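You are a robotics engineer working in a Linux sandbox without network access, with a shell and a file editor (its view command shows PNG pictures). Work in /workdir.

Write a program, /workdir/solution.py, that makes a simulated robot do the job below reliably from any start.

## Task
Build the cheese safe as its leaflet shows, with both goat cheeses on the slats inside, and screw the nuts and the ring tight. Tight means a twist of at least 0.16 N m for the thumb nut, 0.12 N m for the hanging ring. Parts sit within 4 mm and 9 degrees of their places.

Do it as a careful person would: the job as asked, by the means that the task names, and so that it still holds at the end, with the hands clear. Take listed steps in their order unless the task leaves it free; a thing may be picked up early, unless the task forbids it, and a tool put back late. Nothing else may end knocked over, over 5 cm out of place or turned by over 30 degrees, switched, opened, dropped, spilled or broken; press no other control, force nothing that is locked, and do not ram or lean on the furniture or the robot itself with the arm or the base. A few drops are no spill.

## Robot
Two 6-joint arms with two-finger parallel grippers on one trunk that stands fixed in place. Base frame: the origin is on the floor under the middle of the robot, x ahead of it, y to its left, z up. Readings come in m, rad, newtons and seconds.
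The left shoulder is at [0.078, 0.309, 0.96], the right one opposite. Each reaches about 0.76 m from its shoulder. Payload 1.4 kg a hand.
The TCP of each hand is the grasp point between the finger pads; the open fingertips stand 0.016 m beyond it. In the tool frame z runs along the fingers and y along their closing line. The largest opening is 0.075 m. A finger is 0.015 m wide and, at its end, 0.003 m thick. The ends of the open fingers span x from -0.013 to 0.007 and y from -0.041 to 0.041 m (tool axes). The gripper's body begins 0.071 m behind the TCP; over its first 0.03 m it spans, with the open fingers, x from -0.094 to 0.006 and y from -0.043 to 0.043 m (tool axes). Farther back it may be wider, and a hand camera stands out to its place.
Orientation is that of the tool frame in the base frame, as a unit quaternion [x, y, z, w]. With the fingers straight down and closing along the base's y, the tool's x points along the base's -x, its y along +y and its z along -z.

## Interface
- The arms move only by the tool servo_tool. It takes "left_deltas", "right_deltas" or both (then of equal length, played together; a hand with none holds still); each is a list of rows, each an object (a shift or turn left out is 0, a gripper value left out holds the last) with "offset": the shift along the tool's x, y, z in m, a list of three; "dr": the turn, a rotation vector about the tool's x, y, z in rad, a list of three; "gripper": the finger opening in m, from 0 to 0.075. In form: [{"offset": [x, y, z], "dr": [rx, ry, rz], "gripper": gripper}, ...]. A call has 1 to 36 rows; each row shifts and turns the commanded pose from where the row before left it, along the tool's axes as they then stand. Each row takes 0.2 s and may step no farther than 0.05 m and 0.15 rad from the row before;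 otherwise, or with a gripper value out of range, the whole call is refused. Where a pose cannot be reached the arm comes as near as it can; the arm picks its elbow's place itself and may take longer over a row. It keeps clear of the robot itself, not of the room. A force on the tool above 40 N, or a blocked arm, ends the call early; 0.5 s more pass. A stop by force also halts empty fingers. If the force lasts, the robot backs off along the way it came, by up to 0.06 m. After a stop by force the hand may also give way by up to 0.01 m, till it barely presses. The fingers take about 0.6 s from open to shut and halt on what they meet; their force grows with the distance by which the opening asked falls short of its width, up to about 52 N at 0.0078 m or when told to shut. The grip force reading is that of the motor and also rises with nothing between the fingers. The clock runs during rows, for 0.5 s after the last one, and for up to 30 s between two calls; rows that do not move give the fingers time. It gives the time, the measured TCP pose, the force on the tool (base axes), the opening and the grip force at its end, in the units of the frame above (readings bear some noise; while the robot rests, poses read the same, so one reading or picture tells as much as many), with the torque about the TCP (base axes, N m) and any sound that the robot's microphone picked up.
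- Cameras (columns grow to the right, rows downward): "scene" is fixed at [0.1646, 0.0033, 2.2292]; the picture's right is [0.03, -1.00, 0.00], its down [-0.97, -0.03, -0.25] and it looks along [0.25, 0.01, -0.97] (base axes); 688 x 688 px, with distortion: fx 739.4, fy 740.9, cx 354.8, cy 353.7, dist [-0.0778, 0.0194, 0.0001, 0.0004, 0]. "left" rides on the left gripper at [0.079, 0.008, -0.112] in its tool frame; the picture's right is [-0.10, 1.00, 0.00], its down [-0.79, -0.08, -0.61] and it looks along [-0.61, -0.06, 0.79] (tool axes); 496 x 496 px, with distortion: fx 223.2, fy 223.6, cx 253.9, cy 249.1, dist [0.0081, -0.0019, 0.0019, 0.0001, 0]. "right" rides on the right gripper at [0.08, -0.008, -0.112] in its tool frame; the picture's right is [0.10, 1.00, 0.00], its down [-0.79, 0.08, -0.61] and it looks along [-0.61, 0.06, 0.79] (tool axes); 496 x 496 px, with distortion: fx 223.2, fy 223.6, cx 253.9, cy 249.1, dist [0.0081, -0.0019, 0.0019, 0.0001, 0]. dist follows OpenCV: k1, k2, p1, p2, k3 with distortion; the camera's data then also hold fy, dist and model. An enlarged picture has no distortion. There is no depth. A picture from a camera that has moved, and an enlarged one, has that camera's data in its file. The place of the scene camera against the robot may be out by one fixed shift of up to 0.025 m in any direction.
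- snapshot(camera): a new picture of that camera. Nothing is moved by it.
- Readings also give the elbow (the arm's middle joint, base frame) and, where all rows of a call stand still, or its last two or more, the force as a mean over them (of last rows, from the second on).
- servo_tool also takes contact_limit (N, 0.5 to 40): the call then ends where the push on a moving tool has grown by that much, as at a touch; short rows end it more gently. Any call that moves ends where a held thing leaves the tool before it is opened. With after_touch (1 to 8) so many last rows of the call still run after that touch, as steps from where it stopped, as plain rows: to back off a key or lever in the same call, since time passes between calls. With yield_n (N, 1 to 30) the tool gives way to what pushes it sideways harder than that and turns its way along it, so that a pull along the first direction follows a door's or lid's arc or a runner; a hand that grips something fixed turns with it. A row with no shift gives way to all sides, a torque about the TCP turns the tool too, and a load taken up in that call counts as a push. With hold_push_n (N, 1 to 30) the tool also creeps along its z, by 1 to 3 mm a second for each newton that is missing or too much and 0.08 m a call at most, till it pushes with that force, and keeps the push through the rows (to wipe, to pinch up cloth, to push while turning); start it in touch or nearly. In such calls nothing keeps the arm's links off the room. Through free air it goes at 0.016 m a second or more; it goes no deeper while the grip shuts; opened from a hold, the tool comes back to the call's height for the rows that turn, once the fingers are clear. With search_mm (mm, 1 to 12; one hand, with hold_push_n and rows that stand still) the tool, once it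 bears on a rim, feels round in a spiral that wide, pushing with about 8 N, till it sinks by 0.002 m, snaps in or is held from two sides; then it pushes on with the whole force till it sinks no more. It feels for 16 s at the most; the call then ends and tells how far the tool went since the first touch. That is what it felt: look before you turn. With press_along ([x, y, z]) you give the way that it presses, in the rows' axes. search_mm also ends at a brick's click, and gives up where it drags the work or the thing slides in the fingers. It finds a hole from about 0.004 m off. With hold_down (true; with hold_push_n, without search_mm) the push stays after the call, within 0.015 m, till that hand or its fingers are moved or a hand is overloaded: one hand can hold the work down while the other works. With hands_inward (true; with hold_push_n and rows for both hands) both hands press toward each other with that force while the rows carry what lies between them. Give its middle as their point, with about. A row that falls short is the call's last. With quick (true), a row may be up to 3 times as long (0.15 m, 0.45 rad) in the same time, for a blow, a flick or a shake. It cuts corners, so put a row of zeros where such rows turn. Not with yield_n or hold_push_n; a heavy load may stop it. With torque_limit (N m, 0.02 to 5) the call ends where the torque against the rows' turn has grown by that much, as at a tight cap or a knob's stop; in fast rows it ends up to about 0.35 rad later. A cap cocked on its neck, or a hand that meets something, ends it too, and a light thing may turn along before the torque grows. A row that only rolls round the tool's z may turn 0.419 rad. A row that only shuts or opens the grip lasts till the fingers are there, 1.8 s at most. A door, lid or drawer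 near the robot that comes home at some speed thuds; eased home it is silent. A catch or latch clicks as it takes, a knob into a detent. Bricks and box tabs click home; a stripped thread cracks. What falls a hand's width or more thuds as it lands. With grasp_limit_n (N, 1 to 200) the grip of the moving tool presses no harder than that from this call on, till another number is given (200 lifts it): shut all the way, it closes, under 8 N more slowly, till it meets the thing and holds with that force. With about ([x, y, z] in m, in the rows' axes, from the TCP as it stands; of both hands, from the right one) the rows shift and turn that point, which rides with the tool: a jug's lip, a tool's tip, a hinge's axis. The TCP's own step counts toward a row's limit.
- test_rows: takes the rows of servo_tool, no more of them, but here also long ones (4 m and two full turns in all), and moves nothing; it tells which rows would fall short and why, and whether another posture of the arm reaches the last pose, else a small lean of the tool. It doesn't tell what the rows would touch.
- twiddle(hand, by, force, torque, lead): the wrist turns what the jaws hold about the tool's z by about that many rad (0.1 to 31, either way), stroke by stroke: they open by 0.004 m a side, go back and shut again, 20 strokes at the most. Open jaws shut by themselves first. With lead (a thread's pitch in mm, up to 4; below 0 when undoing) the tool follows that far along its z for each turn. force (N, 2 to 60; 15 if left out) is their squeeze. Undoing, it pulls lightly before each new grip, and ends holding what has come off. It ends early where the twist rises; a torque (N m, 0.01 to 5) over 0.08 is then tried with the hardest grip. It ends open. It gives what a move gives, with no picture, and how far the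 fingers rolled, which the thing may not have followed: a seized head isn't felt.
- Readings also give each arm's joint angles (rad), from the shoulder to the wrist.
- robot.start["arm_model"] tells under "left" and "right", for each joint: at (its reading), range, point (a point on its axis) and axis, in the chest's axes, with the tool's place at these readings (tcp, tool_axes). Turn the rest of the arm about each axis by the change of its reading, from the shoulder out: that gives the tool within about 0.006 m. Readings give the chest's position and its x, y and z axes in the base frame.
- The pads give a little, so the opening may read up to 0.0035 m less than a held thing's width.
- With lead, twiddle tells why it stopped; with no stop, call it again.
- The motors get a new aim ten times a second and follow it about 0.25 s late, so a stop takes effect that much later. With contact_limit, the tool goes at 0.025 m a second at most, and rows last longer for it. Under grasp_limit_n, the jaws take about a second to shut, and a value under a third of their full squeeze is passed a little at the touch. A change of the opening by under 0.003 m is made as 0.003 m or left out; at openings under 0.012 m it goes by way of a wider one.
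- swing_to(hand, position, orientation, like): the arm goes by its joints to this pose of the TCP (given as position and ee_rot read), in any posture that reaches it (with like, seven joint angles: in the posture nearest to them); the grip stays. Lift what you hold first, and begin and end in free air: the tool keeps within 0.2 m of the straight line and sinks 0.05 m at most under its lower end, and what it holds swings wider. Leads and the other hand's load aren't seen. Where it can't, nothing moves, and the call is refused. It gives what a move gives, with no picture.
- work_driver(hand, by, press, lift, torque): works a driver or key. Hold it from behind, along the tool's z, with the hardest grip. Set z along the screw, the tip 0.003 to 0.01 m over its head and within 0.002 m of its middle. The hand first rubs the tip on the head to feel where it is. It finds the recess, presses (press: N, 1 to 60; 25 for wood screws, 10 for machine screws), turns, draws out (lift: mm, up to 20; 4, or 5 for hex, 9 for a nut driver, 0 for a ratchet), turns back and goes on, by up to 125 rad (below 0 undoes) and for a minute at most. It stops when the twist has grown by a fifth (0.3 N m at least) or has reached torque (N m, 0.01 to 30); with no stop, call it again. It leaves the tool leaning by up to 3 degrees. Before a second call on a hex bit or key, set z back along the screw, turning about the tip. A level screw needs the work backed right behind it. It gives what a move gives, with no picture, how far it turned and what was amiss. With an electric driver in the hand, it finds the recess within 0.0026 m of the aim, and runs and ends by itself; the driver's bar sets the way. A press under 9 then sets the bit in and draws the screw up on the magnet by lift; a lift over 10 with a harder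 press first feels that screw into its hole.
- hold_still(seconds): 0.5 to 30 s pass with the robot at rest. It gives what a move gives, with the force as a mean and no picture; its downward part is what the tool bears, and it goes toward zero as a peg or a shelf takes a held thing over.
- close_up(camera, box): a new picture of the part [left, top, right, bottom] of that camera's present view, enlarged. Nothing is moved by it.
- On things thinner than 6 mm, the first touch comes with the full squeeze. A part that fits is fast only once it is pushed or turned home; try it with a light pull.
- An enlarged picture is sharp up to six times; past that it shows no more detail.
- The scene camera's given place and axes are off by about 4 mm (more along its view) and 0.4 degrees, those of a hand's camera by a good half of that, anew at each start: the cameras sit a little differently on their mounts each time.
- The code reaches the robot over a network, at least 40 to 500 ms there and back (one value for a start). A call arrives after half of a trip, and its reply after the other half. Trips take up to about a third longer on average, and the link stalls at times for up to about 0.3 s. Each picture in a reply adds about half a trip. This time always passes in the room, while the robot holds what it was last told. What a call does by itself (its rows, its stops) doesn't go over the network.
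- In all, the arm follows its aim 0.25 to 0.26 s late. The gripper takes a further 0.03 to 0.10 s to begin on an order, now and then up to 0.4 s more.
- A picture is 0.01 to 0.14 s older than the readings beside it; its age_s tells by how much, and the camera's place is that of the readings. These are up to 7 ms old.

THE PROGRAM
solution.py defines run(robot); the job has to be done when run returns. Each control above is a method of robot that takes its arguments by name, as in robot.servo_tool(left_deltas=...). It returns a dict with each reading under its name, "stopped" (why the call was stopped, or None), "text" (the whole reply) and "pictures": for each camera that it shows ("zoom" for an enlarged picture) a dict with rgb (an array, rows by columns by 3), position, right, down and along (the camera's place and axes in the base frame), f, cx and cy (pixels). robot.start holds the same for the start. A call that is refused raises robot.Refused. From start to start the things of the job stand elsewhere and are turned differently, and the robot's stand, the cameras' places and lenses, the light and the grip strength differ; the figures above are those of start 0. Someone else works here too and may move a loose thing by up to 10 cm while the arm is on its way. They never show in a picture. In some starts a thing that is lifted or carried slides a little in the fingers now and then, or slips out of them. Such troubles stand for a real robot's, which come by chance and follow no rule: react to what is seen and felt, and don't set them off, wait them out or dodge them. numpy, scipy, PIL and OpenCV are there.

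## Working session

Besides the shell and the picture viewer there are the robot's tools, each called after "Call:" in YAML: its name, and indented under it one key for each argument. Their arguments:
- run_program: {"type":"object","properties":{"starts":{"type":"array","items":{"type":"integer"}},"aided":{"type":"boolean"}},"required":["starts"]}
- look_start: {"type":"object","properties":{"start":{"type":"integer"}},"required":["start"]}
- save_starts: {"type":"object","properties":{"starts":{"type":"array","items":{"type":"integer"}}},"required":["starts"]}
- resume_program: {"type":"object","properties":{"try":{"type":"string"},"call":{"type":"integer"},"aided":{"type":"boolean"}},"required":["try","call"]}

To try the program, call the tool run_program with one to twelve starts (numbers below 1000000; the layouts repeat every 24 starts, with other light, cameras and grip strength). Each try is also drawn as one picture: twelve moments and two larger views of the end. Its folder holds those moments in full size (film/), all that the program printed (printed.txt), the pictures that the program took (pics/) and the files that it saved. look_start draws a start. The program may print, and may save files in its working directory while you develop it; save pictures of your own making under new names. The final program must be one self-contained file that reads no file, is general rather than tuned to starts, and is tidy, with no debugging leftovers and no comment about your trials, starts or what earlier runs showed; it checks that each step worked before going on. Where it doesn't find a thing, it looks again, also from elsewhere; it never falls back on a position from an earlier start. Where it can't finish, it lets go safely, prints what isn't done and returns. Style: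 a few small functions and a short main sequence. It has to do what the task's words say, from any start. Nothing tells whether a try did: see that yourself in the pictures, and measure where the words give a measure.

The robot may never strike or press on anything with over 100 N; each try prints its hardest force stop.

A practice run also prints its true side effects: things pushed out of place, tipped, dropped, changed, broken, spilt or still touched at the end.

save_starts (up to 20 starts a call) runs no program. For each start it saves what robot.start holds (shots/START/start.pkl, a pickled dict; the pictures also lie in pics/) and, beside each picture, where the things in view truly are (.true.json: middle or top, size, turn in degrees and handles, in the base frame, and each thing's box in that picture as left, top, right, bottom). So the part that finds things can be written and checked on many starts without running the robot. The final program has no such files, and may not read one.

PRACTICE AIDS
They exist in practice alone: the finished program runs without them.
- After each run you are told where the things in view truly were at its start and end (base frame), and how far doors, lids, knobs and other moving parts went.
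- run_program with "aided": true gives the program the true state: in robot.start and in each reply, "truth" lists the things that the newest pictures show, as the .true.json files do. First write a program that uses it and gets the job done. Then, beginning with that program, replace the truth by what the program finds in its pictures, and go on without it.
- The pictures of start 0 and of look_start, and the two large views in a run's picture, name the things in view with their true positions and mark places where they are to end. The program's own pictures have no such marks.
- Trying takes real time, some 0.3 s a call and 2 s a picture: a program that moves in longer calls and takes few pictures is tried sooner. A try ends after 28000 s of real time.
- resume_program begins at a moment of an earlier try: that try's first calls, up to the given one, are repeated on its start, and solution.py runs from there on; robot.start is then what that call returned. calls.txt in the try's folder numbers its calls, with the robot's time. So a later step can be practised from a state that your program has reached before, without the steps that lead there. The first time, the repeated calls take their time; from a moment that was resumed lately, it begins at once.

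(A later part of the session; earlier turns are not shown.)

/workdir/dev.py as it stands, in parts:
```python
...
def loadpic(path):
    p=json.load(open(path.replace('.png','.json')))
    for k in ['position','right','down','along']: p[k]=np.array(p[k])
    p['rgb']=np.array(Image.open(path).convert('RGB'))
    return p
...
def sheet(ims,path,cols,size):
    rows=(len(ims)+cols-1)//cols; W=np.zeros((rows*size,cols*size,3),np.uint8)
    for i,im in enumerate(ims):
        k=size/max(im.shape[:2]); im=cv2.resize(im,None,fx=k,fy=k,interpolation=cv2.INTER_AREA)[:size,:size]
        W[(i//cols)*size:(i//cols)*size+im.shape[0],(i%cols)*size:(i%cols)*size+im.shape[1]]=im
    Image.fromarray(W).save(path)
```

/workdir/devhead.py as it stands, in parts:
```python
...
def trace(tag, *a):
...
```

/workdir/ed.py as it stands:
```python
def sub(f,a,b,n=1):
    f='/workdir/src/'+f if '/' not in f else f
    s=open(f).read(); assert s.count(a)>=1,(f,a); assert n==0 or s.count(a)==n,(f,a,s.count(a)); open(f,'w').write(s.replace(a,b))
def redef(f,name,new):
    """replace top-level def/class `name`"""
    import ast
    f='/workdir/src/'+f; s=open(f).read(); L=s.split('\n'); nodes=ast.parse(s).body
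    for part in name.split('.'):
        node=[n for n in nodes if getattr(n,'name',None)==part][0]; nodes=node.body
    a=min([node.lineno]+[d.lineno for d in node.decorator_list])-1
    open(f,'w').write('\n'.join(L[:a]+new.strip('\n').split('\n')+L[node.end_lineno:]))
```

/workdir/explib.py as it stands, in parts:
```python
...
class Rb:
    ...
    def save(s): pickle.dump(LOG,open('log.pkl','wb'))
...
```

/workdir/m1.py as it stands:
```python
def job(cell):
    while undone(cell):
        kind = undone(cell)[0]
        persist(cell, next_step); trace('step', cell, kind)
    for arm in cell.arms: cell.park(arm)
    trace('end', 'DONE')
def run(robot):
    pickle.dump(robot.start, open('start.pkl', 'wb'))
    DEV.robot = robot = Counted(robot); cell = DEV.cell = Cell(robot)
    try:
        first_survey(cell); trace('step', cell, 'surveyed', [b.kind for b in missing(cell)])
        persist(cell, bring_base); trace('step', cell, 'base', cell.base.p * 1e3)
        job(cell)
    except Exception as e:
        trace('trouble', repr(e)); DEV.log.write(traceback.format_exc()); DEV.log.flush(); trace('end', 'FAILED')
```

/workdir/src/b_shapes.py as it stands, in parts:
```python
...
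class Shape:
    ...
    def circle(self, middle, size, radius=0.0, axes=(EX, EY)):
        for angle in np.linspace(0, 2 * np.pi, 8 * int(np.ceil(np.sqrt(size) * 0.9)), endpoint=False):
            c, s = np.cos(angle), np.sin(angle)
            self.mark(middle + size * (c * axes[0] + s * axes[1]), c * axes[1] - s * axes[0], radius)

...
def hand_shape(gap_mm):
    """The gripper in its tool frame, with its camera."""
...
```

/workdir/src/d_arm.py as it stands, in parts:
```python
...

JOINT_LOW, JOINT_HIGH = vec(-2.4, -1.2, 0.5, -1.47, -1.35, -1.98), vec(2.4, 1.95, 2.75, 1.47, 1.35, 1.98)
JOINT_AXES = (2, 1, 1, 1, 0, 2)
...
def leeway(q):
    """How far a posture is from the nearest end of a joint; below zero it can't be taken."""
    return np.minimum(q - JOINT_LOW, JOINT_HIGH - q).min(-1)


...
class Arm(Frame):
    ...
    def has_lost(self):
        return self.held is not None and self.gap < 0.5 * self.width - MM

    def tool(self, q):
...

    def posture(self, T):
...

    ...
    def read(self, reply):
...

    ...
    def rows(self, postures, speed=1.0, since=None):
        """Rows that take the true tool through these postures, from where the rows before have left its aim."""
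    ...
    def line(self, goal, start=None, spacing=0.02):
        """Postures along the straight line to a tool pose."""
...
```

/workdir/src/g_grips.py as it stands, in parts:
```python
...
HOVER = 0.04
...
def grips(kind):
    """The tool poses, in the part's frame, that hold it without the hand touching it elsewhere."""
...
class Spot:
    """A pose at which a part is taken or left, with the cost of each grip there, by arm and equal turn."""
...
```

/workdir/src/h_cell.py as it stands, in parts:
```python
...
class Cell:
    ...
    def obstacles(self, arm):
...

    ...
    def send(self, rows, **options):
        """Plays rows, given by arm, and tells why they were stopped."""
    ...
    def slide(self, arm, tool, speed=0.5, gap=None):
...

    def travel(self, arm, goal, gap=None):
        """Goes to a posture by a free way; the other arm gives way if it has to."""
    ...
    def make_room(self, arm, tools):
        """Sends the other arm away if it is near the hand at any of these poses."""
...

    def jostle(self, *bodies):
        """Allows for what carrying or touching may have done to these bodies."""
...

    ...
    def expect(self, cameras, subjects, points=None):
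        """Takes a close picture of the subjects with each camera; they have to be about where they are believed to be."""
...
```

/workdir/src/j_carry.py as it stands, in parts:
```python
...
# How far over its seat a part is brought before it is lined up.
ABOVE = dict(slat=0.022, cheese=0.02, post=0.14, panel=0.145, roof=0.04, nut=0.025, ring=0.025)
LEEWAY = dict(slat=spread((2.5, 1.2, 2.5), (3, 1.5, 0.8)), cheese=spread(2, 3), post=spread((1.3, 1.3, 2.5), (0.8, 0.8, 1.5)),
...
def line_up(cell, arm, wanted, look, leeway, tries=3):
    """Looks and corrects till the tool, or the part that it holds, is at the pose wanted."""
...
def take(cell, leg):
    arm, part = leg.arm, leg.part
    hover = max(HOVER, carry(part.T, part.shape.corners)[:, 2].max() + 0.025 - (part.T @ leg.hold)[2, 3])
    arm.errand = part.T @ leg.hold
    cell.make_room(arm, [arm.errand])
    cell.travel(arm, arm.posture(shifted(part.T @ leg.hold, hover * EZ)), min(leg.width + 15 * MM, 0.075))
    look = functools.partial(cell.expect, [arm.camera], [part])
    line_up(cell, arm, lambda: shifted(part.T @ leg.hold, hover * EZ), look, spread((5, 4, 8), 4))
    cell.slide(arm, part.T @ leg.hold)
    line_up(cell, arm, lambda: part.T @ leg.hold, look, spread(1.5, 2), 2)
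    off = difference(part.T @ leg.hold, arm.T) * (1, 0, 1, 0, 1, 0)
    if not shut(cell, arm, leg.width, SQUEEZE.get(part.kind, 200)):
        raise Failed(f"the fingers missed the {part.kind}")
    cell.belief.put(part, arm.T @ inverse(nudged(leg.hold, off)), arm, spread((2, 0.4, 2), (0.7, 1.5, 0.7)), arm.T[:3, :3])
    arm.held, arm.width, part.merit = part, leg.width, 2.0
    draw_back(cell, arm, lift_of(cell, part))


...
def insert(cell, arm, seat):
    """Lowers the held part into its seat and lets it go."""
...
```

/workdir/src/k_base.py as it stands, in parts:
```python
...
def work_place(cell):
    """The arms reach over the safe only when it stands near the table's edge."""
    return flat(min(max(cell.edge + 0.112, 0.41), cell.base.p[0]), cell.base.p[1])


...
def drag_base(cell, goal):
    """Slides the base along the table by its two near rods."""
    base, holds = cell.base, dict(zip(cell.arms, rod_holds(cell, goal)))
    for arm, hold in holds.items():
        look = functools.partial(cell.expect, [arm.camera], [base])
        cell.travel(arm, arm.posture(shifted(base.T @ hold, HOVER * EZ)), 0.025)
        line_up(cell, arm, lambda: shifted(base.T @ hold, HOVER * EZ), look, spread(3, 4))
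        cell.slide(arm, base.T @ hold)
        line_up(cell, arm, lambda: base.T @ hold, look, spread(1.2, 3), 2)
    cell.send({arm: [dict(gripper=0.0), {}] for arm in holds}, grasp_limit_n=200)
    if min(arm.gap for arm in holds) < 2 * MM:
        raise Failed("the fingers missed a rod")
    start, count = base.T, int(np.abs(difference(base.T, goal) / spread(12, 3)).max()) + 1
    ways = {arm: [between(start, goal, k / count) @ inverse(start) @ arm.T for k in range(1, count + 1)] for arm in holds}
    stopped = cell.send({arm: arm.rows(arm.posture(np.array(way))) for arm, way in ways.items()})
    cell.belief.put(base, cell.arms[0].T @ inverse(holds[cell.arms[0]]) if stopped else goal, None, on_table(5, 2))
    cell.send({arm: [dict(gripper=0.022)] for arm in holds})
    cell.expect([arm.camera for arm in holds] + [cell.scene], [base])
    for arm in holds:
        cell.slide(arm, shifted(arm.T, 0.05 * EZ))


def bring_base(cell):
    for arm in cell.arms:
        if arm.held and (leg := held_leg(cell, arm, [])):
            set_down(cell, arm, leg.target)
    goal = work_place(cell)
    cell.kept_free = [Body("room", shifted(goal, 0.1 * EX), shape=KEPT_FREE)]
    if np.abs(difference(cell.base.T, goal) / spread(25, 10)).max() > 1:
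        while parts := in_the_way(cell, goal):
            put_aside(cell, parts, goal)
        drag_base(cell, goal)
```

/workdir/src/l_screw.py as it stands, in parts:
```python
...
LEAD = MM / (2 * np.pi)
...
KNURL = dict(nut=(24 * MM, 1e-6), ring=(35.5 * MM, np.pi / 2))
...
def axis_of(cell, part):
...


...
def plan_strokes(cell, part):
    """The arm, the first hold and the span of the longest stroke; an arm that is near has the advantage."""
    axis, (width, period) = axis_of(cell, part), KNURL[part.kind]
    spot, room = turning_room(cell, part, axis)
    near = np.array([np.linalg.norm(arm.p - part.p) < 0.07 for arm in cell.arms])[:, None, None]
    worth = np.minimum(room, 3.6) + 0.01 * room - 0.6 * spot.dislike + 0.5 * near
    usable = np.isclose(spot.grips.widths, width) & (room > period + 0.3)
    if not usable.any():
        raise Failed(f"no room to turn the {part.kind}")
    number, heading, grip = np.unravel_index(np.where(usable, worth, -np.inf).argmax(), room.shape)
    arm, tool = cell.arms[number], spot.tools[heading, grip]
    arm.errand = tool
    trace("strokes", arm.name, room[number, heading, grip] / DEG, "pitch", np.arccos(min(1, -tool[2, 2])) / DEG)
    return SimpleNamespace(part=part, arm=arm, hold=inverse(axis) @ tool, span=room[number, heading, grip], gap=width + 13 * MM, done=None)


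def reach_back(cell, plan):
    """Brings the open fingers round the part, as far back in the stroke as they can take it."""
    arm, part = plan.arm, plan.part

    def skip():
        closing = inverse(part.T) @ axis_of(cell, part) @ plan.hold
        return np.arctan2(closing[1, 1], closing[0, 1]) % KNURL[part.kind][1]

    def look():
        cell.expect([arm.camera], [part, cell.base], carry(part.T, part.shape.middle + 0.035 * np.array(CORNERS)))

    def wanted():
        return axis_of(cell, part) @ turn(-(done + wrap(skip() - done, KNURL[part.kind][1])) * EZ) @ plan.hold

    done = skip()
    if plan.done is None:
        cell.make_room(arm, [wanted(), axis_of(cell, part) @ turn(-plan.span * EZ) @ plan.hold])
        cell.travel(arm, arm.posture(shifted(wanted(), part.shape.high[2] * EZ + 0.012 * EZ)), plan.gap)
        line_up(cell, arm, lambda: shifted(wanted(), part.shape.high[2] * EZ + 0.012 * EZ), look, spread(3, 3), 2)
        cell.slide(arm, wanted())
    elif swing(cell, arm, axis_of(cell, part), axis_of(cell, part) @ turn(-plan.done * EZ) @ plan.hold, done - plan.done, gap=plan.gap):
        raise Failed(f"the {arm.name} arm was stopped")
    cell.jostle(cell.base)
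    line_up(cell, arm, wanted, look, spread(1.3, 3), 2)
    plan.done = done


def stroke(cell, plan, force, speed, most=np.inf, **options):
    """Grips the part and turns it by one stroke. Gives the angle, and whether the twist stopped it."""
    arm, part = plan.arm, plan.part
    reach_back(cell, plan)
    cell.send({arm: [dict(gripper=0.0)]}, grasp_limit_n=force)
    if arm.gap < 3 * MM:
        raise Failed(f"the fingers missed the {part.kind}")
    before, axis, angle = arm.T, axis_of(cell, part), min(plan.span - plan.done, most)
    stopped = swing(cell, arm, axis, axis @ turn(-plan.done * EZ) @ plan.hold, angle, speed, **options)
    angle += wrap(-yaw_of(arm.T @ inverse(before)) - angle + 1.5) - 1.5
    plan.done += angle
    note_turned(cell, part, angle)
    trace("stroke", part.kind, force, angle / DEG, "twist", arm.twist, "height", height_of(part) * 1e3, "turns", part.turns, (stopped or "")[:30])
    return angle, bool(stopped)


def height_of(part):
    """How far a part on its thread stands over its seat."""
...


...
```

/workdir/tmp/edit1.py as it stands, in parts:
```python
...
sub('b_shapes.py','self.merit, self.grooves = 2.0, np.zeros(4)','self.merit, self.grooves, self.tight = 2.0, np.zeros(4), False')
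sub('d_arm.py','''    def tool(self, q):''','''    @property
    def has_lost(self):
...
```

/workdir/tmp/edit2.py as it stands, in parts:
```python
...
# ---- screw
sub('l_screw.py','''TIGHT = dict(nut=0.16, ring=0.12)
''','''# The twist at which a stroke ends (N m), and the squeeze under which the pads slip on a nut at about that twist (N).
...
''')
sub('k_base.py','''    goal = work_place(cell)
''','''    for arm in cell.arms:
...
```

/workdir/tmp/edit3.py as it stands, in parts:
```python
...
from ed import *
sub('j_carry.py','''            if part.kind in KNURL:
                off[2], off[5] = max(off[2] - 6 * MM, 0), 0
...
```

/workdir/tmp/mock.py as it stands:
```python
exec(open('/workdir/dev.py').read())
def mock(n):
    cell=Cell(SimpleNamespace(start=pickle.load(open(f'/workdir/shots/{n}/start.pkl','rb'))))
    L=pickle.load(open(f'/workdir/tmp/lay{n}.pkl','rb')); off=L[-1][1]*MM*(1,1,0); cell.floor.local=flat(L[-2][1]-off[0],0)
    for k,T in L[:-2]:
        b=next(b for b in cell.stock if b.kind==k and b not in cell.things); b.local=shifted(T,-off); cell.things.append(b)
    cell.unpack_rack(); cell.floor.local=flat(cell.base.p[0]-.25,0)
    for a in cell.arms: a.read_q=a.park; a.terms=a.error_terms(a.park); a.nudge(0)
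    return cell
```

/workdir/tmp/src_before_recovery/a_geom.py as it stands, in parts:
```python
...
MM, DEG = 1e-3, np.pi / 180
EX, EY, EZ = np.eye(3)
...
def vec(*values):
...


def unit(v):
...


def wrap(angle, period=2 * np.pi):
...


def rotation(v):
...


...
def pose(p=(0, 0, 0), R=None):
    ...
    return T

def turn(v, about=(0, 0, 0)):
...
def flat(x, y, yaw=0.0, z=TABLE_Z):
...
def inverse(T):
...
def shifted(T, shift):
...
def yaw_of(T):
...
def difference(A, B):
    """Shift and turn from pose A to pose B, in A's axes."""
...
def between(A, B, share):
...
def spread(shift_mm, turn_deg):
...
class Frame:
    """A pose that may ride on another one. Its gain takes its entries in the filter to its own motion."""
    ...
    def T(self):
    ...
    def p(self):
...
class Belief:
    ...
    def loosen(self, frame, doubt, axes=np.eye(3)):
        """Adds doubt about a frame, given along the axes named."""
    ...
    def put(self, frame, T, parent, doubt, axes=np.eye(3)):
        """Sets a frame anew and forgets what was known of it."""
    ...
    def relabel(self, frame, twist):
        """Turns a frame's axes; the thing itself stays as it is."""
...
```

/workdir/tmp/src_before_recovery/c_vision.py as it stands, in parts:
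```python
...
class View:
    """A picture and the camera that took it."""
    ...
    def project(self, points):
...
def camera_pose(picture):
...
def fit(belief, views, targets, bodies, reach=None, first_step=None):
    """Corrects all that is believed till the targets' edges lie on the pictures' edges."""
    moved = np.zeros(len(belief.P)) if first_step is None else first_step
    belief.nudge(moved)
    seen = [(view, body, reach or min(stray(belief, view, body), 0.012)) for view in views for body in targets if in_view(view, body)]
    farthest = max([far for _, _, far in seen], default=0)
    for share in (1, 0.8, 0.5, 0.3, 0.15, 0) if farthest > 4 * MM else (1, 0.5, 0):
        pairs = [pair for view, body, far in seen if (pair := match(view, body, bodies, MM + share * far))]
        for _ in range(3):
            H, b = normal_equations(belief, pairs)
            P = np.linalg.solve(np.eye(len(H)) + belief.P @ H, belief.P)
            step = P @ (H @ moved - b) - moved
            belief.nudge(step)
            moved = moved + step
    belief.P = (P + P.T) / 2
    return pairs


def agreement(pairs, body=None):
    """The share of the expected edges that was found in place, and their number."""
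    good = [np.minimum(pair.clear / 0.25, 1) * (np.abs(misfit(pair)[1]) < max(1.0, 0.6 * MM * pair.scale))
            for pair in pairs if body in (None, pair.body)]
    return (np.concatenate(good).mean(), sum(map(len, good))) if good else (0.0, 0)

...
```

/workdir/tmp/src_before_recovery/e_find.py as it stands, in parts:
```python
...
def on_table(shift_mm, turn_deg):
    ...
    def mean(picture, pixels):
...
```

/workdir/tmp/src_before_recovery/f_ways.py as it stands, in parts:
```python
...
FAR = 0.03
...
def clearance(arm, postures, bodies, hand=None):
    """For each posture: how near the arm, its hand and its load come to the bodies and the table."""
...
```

View /workdir/tmp/a.png

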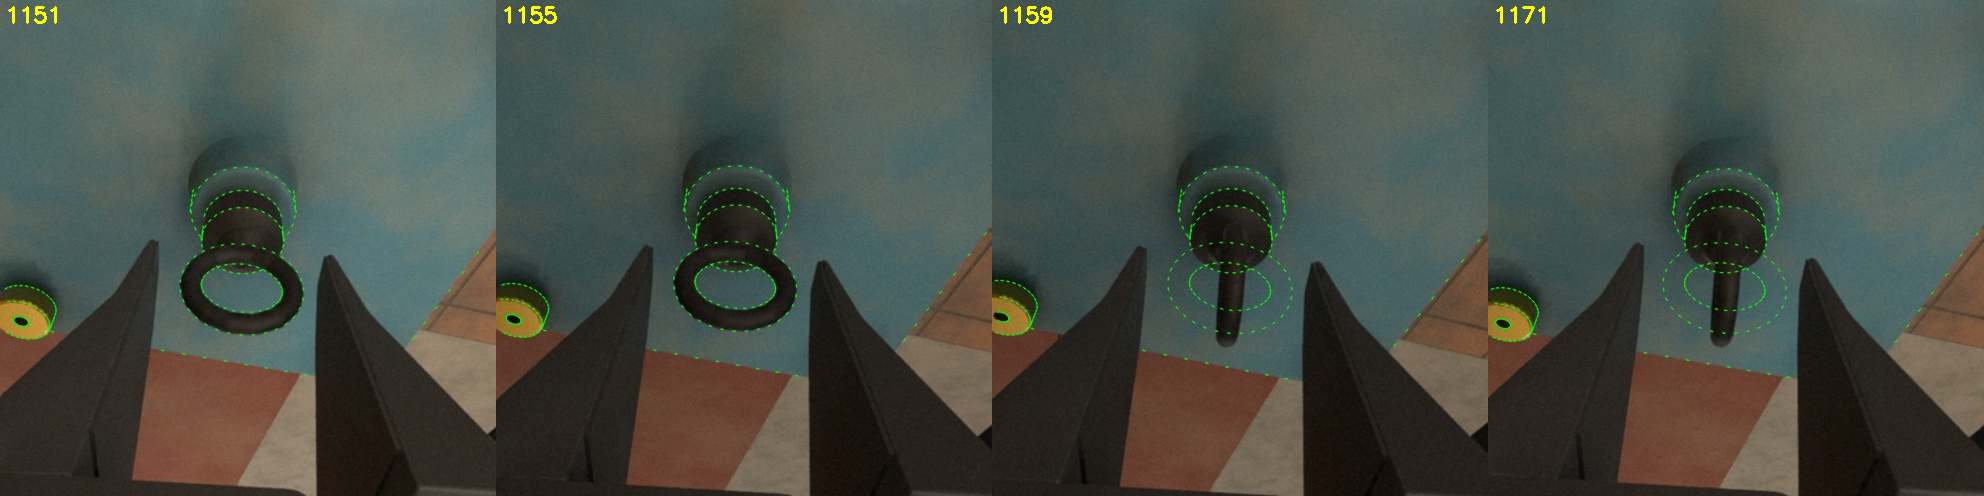

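```bash
cd /workdir; export OMP_NUM_THREADS=1 OPENBLAS_NUM_THREADS=1; grep -h "stopped in row" runs/021_start27/log.txt | tail -1 | cut -c1-250; cat > tmp/edit4.py <<'EOF'
import sys; sys.path.insert(0,'/workdir')
from ed import *
sub('d_arm.py','self.gap < 0.5 * self.width - MM','self.gap < max(self.width - 6 * MM, 2 * MM)')
sub('d_arm.py','vec(-2.4, -1.2, 0.5, -1.47, -1.35, -1.98), vec(2.4, 1.95, 2.75, 1.47, 1.35, 1.98)','vec(-2.4, -1.2, 0.4, -1.48, -1.42, -1.99), vec(2.4, 2.0, 2.9, 1.48, 1.42, 1.99)')
sub('j_carry.py','panel=0.145','panel=0.125')
sub('k_base.py','cell.edge + 0.112','cell.edge + 0.097')
sub('k_base.py','''    start, count = base.T, int(np.abs(difference(base.T, goal) / spread(12, 3)).max()) + 1
    ways = {arm: [between(start, goal, k / count) @ inverse(start) @ arm.T for k in range(1, count + 1)] for arm in holds}
    stopped = cell.send({arm: arm.rows(arm.posture(np.array(way))) for arm, way in ways.items()})
    cell.belief.put(base, cell.arms[0].T @ inverse(holds[cell.arms[0]]) if stopped else goal, None, on_table(5, 2))
    cell.send({arm: [dict(gripper=0.022)] for arm in holds})
    cell.expect([arm.camera for arm in holds] + [cell.scene], [base])
    for arm in holds:
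        cell.slide(arm, shifted(arm.T, 0.05 * EZ))
''','''    for _ in range(3):
        start, count = base.T, int(np.abs(difference(base.T, goal) / spread(12, 3)).max()) + 1
        ways = {arm: [between(start, goal, k / count) @ inverse(start) @ arm.T for k in range(1, count + 1)] for arm in holds}
        stopped = cell.send({arm: arm.rows(arm.posture(np.array(way))) + [{}, {}] for arm, way in ways.items()})
        middles = [(arm.T @ inverse(hold))[:2, 3] for arm, hold in holds.items()]
        cell.belief.put(base, flat(*np.mean(middles, 0), yaw_of(start if stopped else goal)), None, on_table(5, 2))
        cell.expect([arm.camera for arm in holds] + [cell.scene], [base])
        trace("dragged", difference(goal, base.T) / spread(1, 1))
        if stopped or np.linalg.norm(base.p - goal[:3, 3]) < 4 * MM:
            break
    cell.send({arm: [dict(gripper=0.022)] for arm in holds})
    cell.jostle(base)
    for arm in holds:
        draw_back(cell, arm, 0.05)
''')
sub('k_base.py','spread(25, 10)','spread(12, 10)')
redef('j_carry.py','draw_back','''
def way_out(cell, arm, tool, height):
    """The move that takes the hand straight up from a pose; where the arm is too short for that, at a slant or with a turn."""
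    asides, best = [unit(way * (1, 1, 0)) for way in (-tool[:3, 2], arm.shoulder - tool[:3, 3])], (-np.inf, None)
    for lean, aside, twist in itertools.product((0, 0.2, 0.5, 0.9), asides, (0, 0.25, -0.25)):
        move = shifted(turn(twist * EZ, tool[:3, 3]), height * (EZ + lean * aside))
        way = arm.line(move @ tool, tool, 0.006)
        room = clearance(arm, way, cell.obstacles(arm)).min() if lean or twist else FAR
        best = max(best, (min(leeway(way).min(), 0) + 50 * min(room - MM, 0), move), key=lambda choice: choice[0])
        if best[0] == 0:
            break
    return best[1]


def draw_back(cell, arm, height):
    cell.slide(arm, way_out(cell, arm, arm.T, height) @ arm.T)


def come_down(cell, arm, wanted, height, gap, look, leeway):
    """Brings the open fingers over the pose wanted, lines them up there, and lowers them."""
    arm.errand, arm.hand.shape = wanted(), hand_shape(round(gap / MM))
    cell.make_room(arm, [wanted()])
    over = way_out(cell, arm, wanted(), height)
    cell.travel(arm, arm.posture(over @ wanted()), gap)
    line_up(cell, arm, lambda: over @ wanted(), look, leeway)
    cell.slide(arm, wanted())
''')
sub('j_carry.py','''    arm.errand = part.T @ leg.hold
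    cell.make_room(arm, [arm.errand])
    cell.travel(arm, arm.posture(shifted(part.T @ leg.hold, hover * EZ)), min(leg.width + 15 * MM, 0.075))
    look = functools.partial(cell.expect, [arm.camera], [part])
    line_up(cell, arm, lambda: shifted(part.T @ leg.hold, hover * EZ), look, spread((5, 4, 8), 4))
    cell.slide(arm, part.T @ leg.hold)
''','''    look = functools.partial(cell.expect, [arm.camera], [part])
    come_down(cell, arm, lambda: part.T @ leg.hold, hover, min(leg.width + 15 * MM, 0.075), look, spread((5, 4, 8), 4))
''')
sub('k_base.py','''        cell.travel(arm, arm.posture(shifted(base.T @ hold, HOVER * EZ)), 0.025)
        line_up(cell, arm, lambda: shifted(base.T @ hold, HOVER * EZ), look, spread(3, 4))
        cell.slide(arm, base.T @ hold)
''','''        come_down(cell, arm, lambda: base.T @ hold, HOVER, 0.025, look, spread(3, 4))
''')
sub('l_screw.py','''        cell.make_room(arm, [wanted(), axis_of(cell, part) @ turn(-plan.span * EZ) @ plan.hold])
        cell.travel(arm, arm.posture(shifted(wanted(), part.shape.high[2] * EZ + 0.012 * EZ)), plan.gap)
        line_up(cell, arm, lambda: shifted(wanted(), part.shape.high[2] * EZ + 0.012 * EZ), look, spread(3, 3), 2)
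        cell.slide(arm, wanted())
''','''        cell.make_room(arm, [axis_of(cell, part) @ turn(-share * plan.span * EZ) @ plan.hold for share in (0.3, 0.7, 1)])
        come_down(cell, arm, wanted, 0.6 * part.shape.high[2] + 0.016, plan.gap, look, spread(3, 3))
''')
sub('l_screw.py','''    arm.errand = tool
''','')
sub('l_screw.py','''        return np.arctan2(closing[1, 1], closing[0, 1]) % KNURL[part.kind][1]''','''        return np.arctan2(-closing[0, 1], closing[1, 1]) % plan.period''')
sub('l_screw.py','wrap(skip() - done, KNURL[part.kind][1])','wrap(skip() - done, plan.period)')
sub('l_screw.py','''    return SimpleNamespace(part=part, arm=arm, hold=inverse(axis) @ tool, span=room[number, heading, grip], gap=width + 13 * MM, done=None)''',
'''    span = room[number, heading, grip]
    return SimpleNamespace(part=part, arm=arm, hold=inverse(axis) @ tool, span=span, period=period * (1 + (span > 2 * period + 0.05)),
                           gap=width + 13 * MM, done=None)''')
sub('l_screw.py','''    before, axis, angle = arm.T,''','''    gap, before, axis, angle = arm.gap, arm.T,''')
sub('l_screw.py','''    note_turned(cell, part, angle)
''','''    note_turned(cell, arm, part, angle)
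''')
sub('l_screw.py','return angle, bool(stopped)','return angle, bool(stopped) and arm.gap > gap - 4 * MM')
redef('l_screw.py','note_turned','''
def note_turned(cell, arm, part, angle):
    """Lets the part follow the stroke. Whether the fingers have a ring by its rim or its faces shows in their gap."""
    part.turns += angle / (2 * np.pi)
    sink, slip = np.clip(height_of(part), 0, max(angle, 0) * LEAD), 0
    if part.kind == "ring":
        closing = (inverse(part.T) @ arm.T)[:2, 1]
        slip = wrap(np.arctan2(closing[1], closing[0]) + angle - np.pi / 2 * (arm.gap < 28 * MM), np.pi)
    cell.belief.relabel(part, pose(-sink * EZ, rotation((slip - angle) * EZ)))
    cell.belief.loosen(part, spread((0.15, 0.15, 0.4), (0.2, 0.2, 3)))
''')
EOF
python3 tmp/edit4.py; ./build.sh m1.py; (python3 tmp/plan.py 0 1 2 3 4 5 6 7 8 9 10 11 > tmp/p1.txt 2>&1 & python3 tmp/plan.py 12 13 14 15 16 17 18 19 20 21 22 23 > tmp/p2.txt 2>&1; wait); cat tmp/p1.txt tmp/p2.txt
```

```text
1220 t2953 r2100 stroke ring 200 0.143 twist 0.14 height 0.757 turns 6.27 stopped in row 3 (right hand):
built
0 22s base 0.62,-0.05->0.47 miss[] aside:c aside:r sl:4445 ch:34 po:3-33 [FAIL 0.80,-0.42 r0.75]  pa:3333 ro:3 nu:6646 ri:8
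1 22s base 0.42,-0.20->0.41 miss['post', 'post', 'post', 'nut', 'nut'] sl:455--5 ch:33 po:-3 pa:4333 ro:3 nu:66 ri:-3
2 23s base 0.62,-0.00->0.47 miss[] aside:c aside:p aside:n sl:4445 ch:44 po:3-333 pa:4333 ro:3 nu:6646 ri:7
3 28s base 0.57,-0.10->0.42 miss[] aside:c aside:n sl:4455 ch:34 po:343-3 pa:3333 ro:3 nu:5645 ri:-3
4 29s base 0.57,-0.05->0.42 miss[] aside:c aside:n aside:n sl:4444 ch:34 po:333-3 pa:3333 ro:3 nu:5645 ri:-3
5 27s base 0.62,-0.10->0.47 miss[] aside:c aside:p aside:n sl:4556 ch:34 po:3-335 pa:4333 ro:3 nu:6645 ri:-8
6 24s base 0.62,-0.10->0.47 miss[] aside:c aside:c sl:4556 ch:34 po:353-3 pa:4333 ro:3 nu:6645 ri:-3
7 30s base 0.57,-0.15->0.42 miss[] aside:c aside:p aside:p aside:n sl:445-6 ch:34 po:333 [FAIL 0.69,-0.56 r0.68]  pa:3333 ro:3 nu:5644 ri:-3
8 29s base 0.57,-0.05->0.42 miss[] aside:c aside:p sl:4444 ch:34 po:3533 pa:3333 ro:3 nu:5656 ri:4
9 21s base 0.57,-0.10->0.42 miss['nut'] aside:n sl:4455 ch:44 po:3333 pa:3333 ro:3 nu:56 [FAIL 0.77,-0.11 r0.74]  ri:8
10 27s base 0.57,-0.10->0.42 miss[] aside:c aside:p aside:n aside:n sl:4455 ch:34 po:3336 pa:3333 ro:3 nu:5644 ri:-8
11 25s base 0.57,-0.00->0.42 miss[] aside:c aside:n sl:4444 ch:33 po:34-3-3 pa:3333 ro:3 nu:6645 ri:8
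12 25s base 0.57,0.05->0.42 miss[] aside:c aside:n aside:n sl:4444 ch:34 po:3-33-3 pa:3333 ro:3 nu:564 [FAIL 0.70,0.08 r0.68]  ri:8
13 26s base 0.57,-0.05->0.42 miss[] aside:c aside:n aside:r sl:4444 ch:34 po:353-3 pa:3333 ro:3 nu:5645 ri:3
14 30s base 0.57,-0.10->0.42 miss[] aside:c aside:p aside:p sl:4455 ch:44 po:3333 pa:3333 ro:3 nu:5668 ri:-8
15 28s base 0.57,-0.15->0.42 miss[] aside:c aside:n aside:n aside:n aside:n sl:4556 ch:34 po:343-3 pa:3333 ro:3 nu:5645 ri:-3
16 29s base 0.57,-0.05->0.42 miss['post'] aside:p aside:n aside:r sl:4444 ch:34 po:333 pa:3333 ro:3 nu:5657 ri:3
17 30s base 0.57,-0.05->0.42 miss[] aside:c aside:n aside:n aside:n sl:4444 ch:34 po:353 [FAIL 0.72,-0.38 r0.67]  pa:3333 ro:3 nu:5645 ri:-8
18 29s base 0.57,-0.15->0.42 miss[] aside:c aside:p aside:n aside:n aside:n sl:455-5 ch:44 po:3333 pa:3333 ro:3 nu:5645 ri:-8
19 25s base 0.62,-0.00->0.47 miss[] aside:c aside:p aside:n aside:n aside:r sl:445-4 ch:44 po:3336 pa:4333 ro:3 nu:6646 ri:4
20 28s base 0.57,-0.15->0.42 miss[] aside:c aside:n aside:n sl:456-5 ch:44 po:343-3 pa:3333 ro:3 nu:5644 ri:-3
21 27s base 0.57,-0.05->0.42 miss[] aside:n sl:4444 ch:34 po:37-3 [FAIL 0.72,-0.14 r0.68]  pa:3333 ro:3 nu:5646 ri:8
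22 27s base 0.57,-0.15->0.42 miss[] aside:p aside:n sl:455-5 ch:34 po:3433 pa:3333 ro:3 nu:5656 ri:-8
23 28s base 0.42,-0.20->0.41 miss[] sl:455 [FAIL 0.28,-0.07 r0.32]  ch:44 po:3334 pa:4333 ro:3 nu:565 [FAIL 0.17,-0.05 r0.27]  ri:-9
```

```bash
cd /workdir; export OMP_NUM_THREADS=1 OPENBLAS_NUM_THREADS=1; python3 - <<'EOF'
import sys; sys.path.insert(0,'/workdir')
from ed import *
sub('l_screw.py','''    if part.kind == "ring":
        closing = (inverse(part.T) @ arm.T)[:2, 1]
        slip = wrap(np.arctan2(closing[1], closing[0]) + angle - np.pi / 2 * (arm.gap < 28 * MM), np.pi)
''','''    if part.kind == "ring" and arm.gap < 28 * MM:
        closing = (inverse(part.T) @ arm.T)[:2, 1]
        slip = wrap(np.arctan2(-closing[0], closing[1]) + angle, np.pi)
''')
sub('l_screw.py','Whether the fingers have a ring by its rim or its faces shows in their gap.','A ring that is not held by its rim lies flat between the fingers.')
EOF
cat > tmp/t15.py <<'EOF'
exec(open('/workdir/tmp/mock.py').read())
cell=mock(23)
for b in cell.things: print(b.kind,(b.p*1e3).round(0),round(yaw_of(b.T)/DEG),end='; ')
print()
for b in cell.things:
    if b.kind in('slat','nut') and b.p[0]<.3 and abs(b.p[1])<.1:
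        s=Spot(cell,b,b.T); out=[]
        for n,arm in enumerate(cell.arms):
            ok=np.isfinite(s.rough[n]); q=s.postures[n][ok]; ql=s.lifted[n][ok]; tools=s.tools[ok]
            hand=hand_shape(round(s.grips.widths[0]/MM)+12)
            others=[o for o in cell.things if o is not b]
            c1=np.minimum(clearance(arm,q,others,hand),clearance(arm,ql,others,hand)); c2=clearance(arm,q,[cell.chest],hand); c3=clearance(arm,ql,[cell.chest],hand)
            for k in np.argsort(-np.minimum(c1,c2))[:4]: print(b.kind,b.p[:2],arm.name,'things %.1f chest %.1f lifted %.1f'%(c1[k]*1e3,c2[k]*1e3,c3[k]*1e3),'q',q[k].round(2),'z',tools[k][:3,2].round(2),'x',tools[k][:3,0].round(2))
EOF
python3 tmp/t15.py; ls runs/010_start23/pics | head -30; cat runs/010_start23/calls.txt | head -30 | cut -c1-120
```

```text
roof [486.  64. 740.] 73; base [ 419. -201.  740.] 0; rack [ 468. -472.  740.] 0; leaflet [ 752. -139.  732.] -3; post [ 535. -661.  740.] -109; post [ 251. -398.  740.] 52; post [ 254. -249.  740.] -176; post [ 282. -342.  740.] 95; cheese [ 573. -144.  740.] -9; cheese [352. 254. 740.] -1; slat [280. -73. 740.] 168; slat [235. 268. 740.] 121; slat [253. 131. 740.] 172; slat [310.  38. 740.] 102; nut [257.  81. 740.] 0; nut [ 235. -182.  740.] 10; nut [ 616. -219.  740.] 6; ring [ 354. -369.  756.] 33; nut [172. -52. 740.] 0; panel [ 467. -547.  744.] 0; panel [ 468. -497.  744.] 0; panel [ 468. -447.  744.] 0; panel [ 469. -397.  744.] 0; 
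slat [ 0.2797 -0.0729] left things -7.9 chest -12.8 lifted -14.4 q [-1.05  0.77  1.66  0.43 -0.29 -0.8 ] z [ 0.37 -0.08 -0.92] x [-0.91  0.18 -0.38]
slat [ 0.2797 -0.0729] left things -13.1 chest -11.3 lifted -14.2 q [-1.    0.87  1.47  0.71 -0.09 -0.8 ] z [ 0.13 -0.03 -0.99] x [-0.97  0.2  -0.13]
slat [ 0.2797 -0.0729] left things -13.3 chest -11.5 lifted -14.2 q [-1.    0.86  1.47  0.71 -0.09 -0.8 ] z [ 0.13 -0.03 -0.99] x [-0.97  0.2  -0.13]
slat [ 0.2797 -0.0729] left things -13.4 chest -1.7 lifted 5.2 q [-0.97  0.95  1.31  0.88  0.   -0.76] z [-0. -0. -1.] x [-0.98  0.2  -0.  ]
slat [ 0.2797 -0.0729] right things -8.8 chest 0.8 lifted 30.0 q [ 0.47  1.14  1.29  1.26 -0.39  0.57] z [-0.6   0.12 -0.79] x [-0.78  0.16  0.61]
slat [ 0.2797 -0.0729] right things -8.8 chest 2.8 lifted 30.0 q [ 0.47  1.13  1.29  1.27 -0.39  0.57] z [-0.6   0.12 -0.79] x [-0.78  0.16  0.61]
slat [ 0.2797 -0.0729] right things -8.8 chest 4.3 lifted 30.0 q [ 0.47  1.13  1.29  1.27 -0.39  0.57] z [-0.6   0.12 -0.79] x [-0.78  0.16  0.61]
slat [ 0.2797 -0.0729] right things 4.1 chest -9.5 lifted -9.2 q [ 1.    0.44  2.28  0.43  0.   -1.94] z [-0. -0. -1.] x [ 0.98 -0.2   0.  ]
nut [0.2572 0.0814] left things 8.0 chest 8.0 lifted 10.9 q [-0.86  0.56  2.04  0.54 -0.    0.18] z [ 0. -0. -1.] x [-0.5   0.87 -0.  ]
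nut [0.2572 0.0814] left things 8.0 chest 8.0 lifted 30.0 q [-0.9   0.55  2.06  0.53 -0.    0.41] z [ 0. -0. -1.] x [-0.26  0.97 -0.  ]
nut [0.2572 0.0814] left things 8.0 chest 8.0 lifted 11.7 q [-0.69  0.42  2.29  0.43  0.   -1.74] z [ 0. -0. -1.] x [-0.5  -0.87  0.  ]
nut [0.2572 0.0814] left things 7.2 chest 7.2 lifted 20.7 q [-0.88  0.67  1.89  0.72 -0.02  0.17] z [-0.06  0.11 -0.99] x [-0.49  0.86  0.13]
nut [0.2572 0.0814] right things 8.0 chest 8.0 lifted 29.8 q [ 1.14  0.98  1.26  0.91  0.   -0.43] z [ 0. -0. -1.] x [-0. -1.  0.]
nut [0.2572 0.0814] right things 8.0 chest 8.0 lifted 30.0 q [ 1.11  0.99  1.23  0.92  0.   -0.19] z [ 0. -0. -1.] x [-0.26 -0.97  0.  ]
nut [0.2572 0.0814] right things 8.0 chest 8.0 lifted 11.7 q [1.09 1.   1.22 0.93 0.   0.04] z [ 0. -0. -1.] x [-0.5  -0.87  0.  ]
nut [0.2572 0.0814] right things 7.2 chest 7.2 lifted 11.1 q [ 1.12  0.85  1.48  0.71 -0.08 -0.7 ] z [-0.03  0.13 -0.99] x [ 0.26 -0.96 -0.13]
nut [ 0.1719 -0.0521] left things 1.7 chest -4.1 lifted 17.8 q [-0.94  1.11  1.3   1.15  0.52 -0.83] z [-0.61 -0.   -0.79] x [-0.79 -0.    0.61]
nut [ 0.1719 -0.0521] left things 1.0 chest -4.1 lifted 16.3 q [-0.94  1.12  1.3   1.15  0.52 -0.83] z [-0.61 -0.   -0.79] x [-0.79 -0.    0.61]
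nut [ 0.1719 -0.0521] left things 0.5 chest -4.1 lifted 14.8 q [-0.94  1.12  1.3   1.14  0.52 -0.83] z [-0.61 -0.   -0.79] x [-0.79 -0.    0.61]
nut [ 0.1719 -0.0521] left things -0.5 chest -8.0 lifted 3.9 q [-0.87  0.84  1.86  0.57  0.65 -1.35] z [-0.53 -0.31 -0.79] x [-0.68 -0.4   0.61]
nut [ 0.1719 -0.0521] right things 1.7 chest -4.1 lifted 17.8 q [ 0.77  0.91  1.76  0.98 -0.44  0.65] z [-0.61 -0.   -0.79] x [-0.79 -0.    0.61]
nut [ 0.1719 -0.0521] right things 1.0 chest -4.1 lifted 16.3 q [ 0.77  0.91  1.76  0.97 -0.44  0.65] z [-0.61 -0.   -0.79] x [-0.79 -0.    0.61]
nut [ 0.1719 -0.0521] right things 0.5 chest -4.1 lifted 14.8 q [ 0.77  0.92  1.76  0.97 -0.44  0.65] z [-0.61 -0.   -0.79] x [-0.79 -0.    0.61]
nut [ 0.1719 -0.0521] right things -0.5 chest -8.0 lifted 3.9 q [ 0.94  1.05  1.47  1.24 -0.24  0.33] z [-0.53 -0.31 -0.79] x [-0.68 -0.4   0.61]
000_left.json
000_left.png
000_right.json
000_right.png
000_scene.json
000_scene.png
003_scene.json
003_scene.png
004_zoom.json
004_zoom.png
005_zoom.json
005_zoom.png
006_zoom.json
006_zoom.png
007_zoom.json
007_zoom.png
008_zoom.json
008_zoom.png
009_zoom.json
009_zoom.png
011_left.json
011_left.png
013_left.json
013_left.png
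016_left.json
016_left.png
017_zoom.json
017_zoom.png
021_right.json
021_right.png
1 2.0 s swing_to
2 3.5 s swing_to
3 3.7 s snapshot
4 4.0 s close_up
5 4.3 s close_up
6 4.6 s close_up
7 4.8 s close_up
8 5.1 s close_up
9 5.4 s close_up
10 7.1 s swing_to
11 7.3 s snapshot
12 8.6 s swing_to
13 8.8 s snapshot
14 10.5 s swing_to
15 10.6 s snapshot
16 10.9 s close_up
17 12.4 s swing_to
18 14.1 s swing_to
19 14.2 s snapshot
20 15.6 s swing_to
21 15.7 s snapshot
22 17.4 s swing_to
23 17.6 s snapshot
24 17.9 s close_up
25 19.4 s swing_to
```

```bash
cd /workdir; export OMP_NUM_THREADS=1; python3 - <<'EOF'
exec(open('/workdir/dev.py').read())
import glob
ims=[]
p=loadpic('/workdir/runs/010_start23/pics/003_scene.png'); im=p['rgb']; ims.append(cv2.resize(im[380:560,230:410],(496,496),interpolation=cv2.INTER_CUBIC))
for n in (7,8):
    ims.append(loadpic(f'/workdir/runs/010_start23/pics/{n:03d}_zoom.png')['rgb'])
ims.append(loadpic('/workdir/shots/23/pics/000_left.png')['rgb'] if os.path.exists('/workdir/shots/23/pics/000_left.png') else ims[0])
sheet(ims,'/workdir/tmp/a.png',4,496)
print(glob.glob('/workdir/shots/23/pics/*'))
for f in glob.glob('/workdir/shots/23/pics/*true.json'):
    t=json.load(open(f)); t=t['things'] if isinstance(t,dict) else t
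    print([(x['name'],x['centre']) for x in t if 'nut' in x['name']])
EOF
```

```text
['/workdir/shots/23/pics/000_scene.png', '/workdir/shots/23/pics/000_left.json', '/workdir/shots/23/pics/000_left.png', '/workdir/shots/23/pics/000_scene.json', '/workdir/shots/23/pics/000_scene.true.json', '/workdir/shots/23/pics/000_right.true.json', '/workdir/shots/23/pics/000_right.png', '/workdir/shots/23/pics/000_left.true.json', '/workdir/shots/23/pics/000_right.json']
[('thumb nut', [0.172, -0.053, 0.747])]
[('thumb nut', [0.172, -0.053, 0.747])]
[('thumb nut', [0.172, -0.053, 0.747])]
```

View /workdir/tmp/a.png

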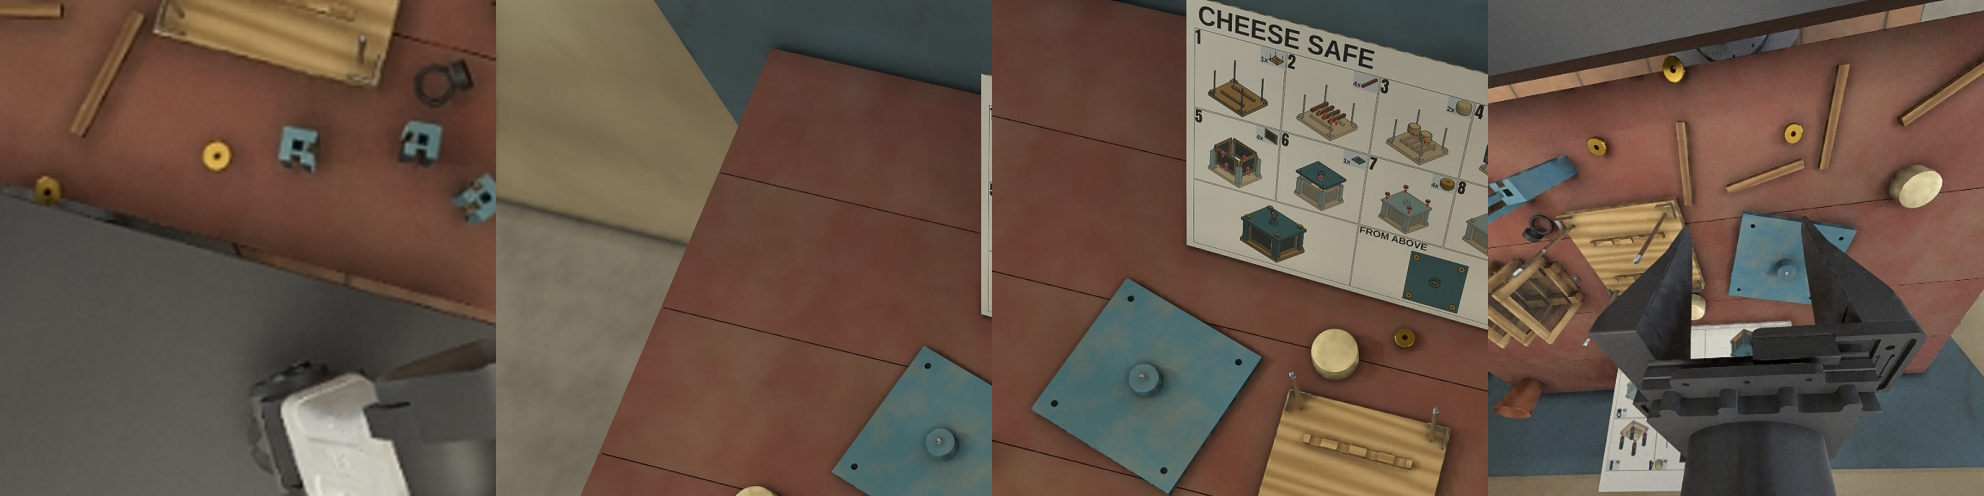

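```bash
cd /workdir; export OMP_NUM_THREADS=1; python3 - <<'EOF'
exec(open('/workdir/dev.py').read())
ims=[]
for n,c in ((23,'left'),(1,'left'),(23,'right'),(1,'right')):
    p=loadpic(f'/workdir/shots/{n}/pics/000_{c}.png'); cam=Frame(camera_pose(p)); v=View(p,cam)
    im=cv2.resize(p['rgb'],None,fx=2,fy=2,interpolation=cv2.INTER_CUBIC)
    for (x,z),col in (((.152,.905),(0,255,0)),((.152,.88),(255,255,0)),((.152,.84),(255,0,0)),((.17,.74),(0,255,255))):
        pts=np.array([(x,y,z) for y in np.arange(-.42,.43,.03)])
        ok=(pts-cam.p)@cam.T[:3,2]>.03
        for u in v.project(pts)[ok]: cv2.circle(im,tuple(int(a) for a in (u+.5)*2),2,col,-1)
    ims.append(im[:400]); print(n,c,cam.p)
Image.fromarray(np.vstack([np.hstack(ims[:2]),np.hstack(ims[2:])])).save('/workdir/tmp/a.png')
EOF
```

```text
23 left [0.1944 0.0195 1.0751]
1 left [0.1934 0.0053 1.0964]
23 right [ 0.2587 -0.3087  1.0969]
1 right [ 0.1828 -0.3038  1.0745]
```

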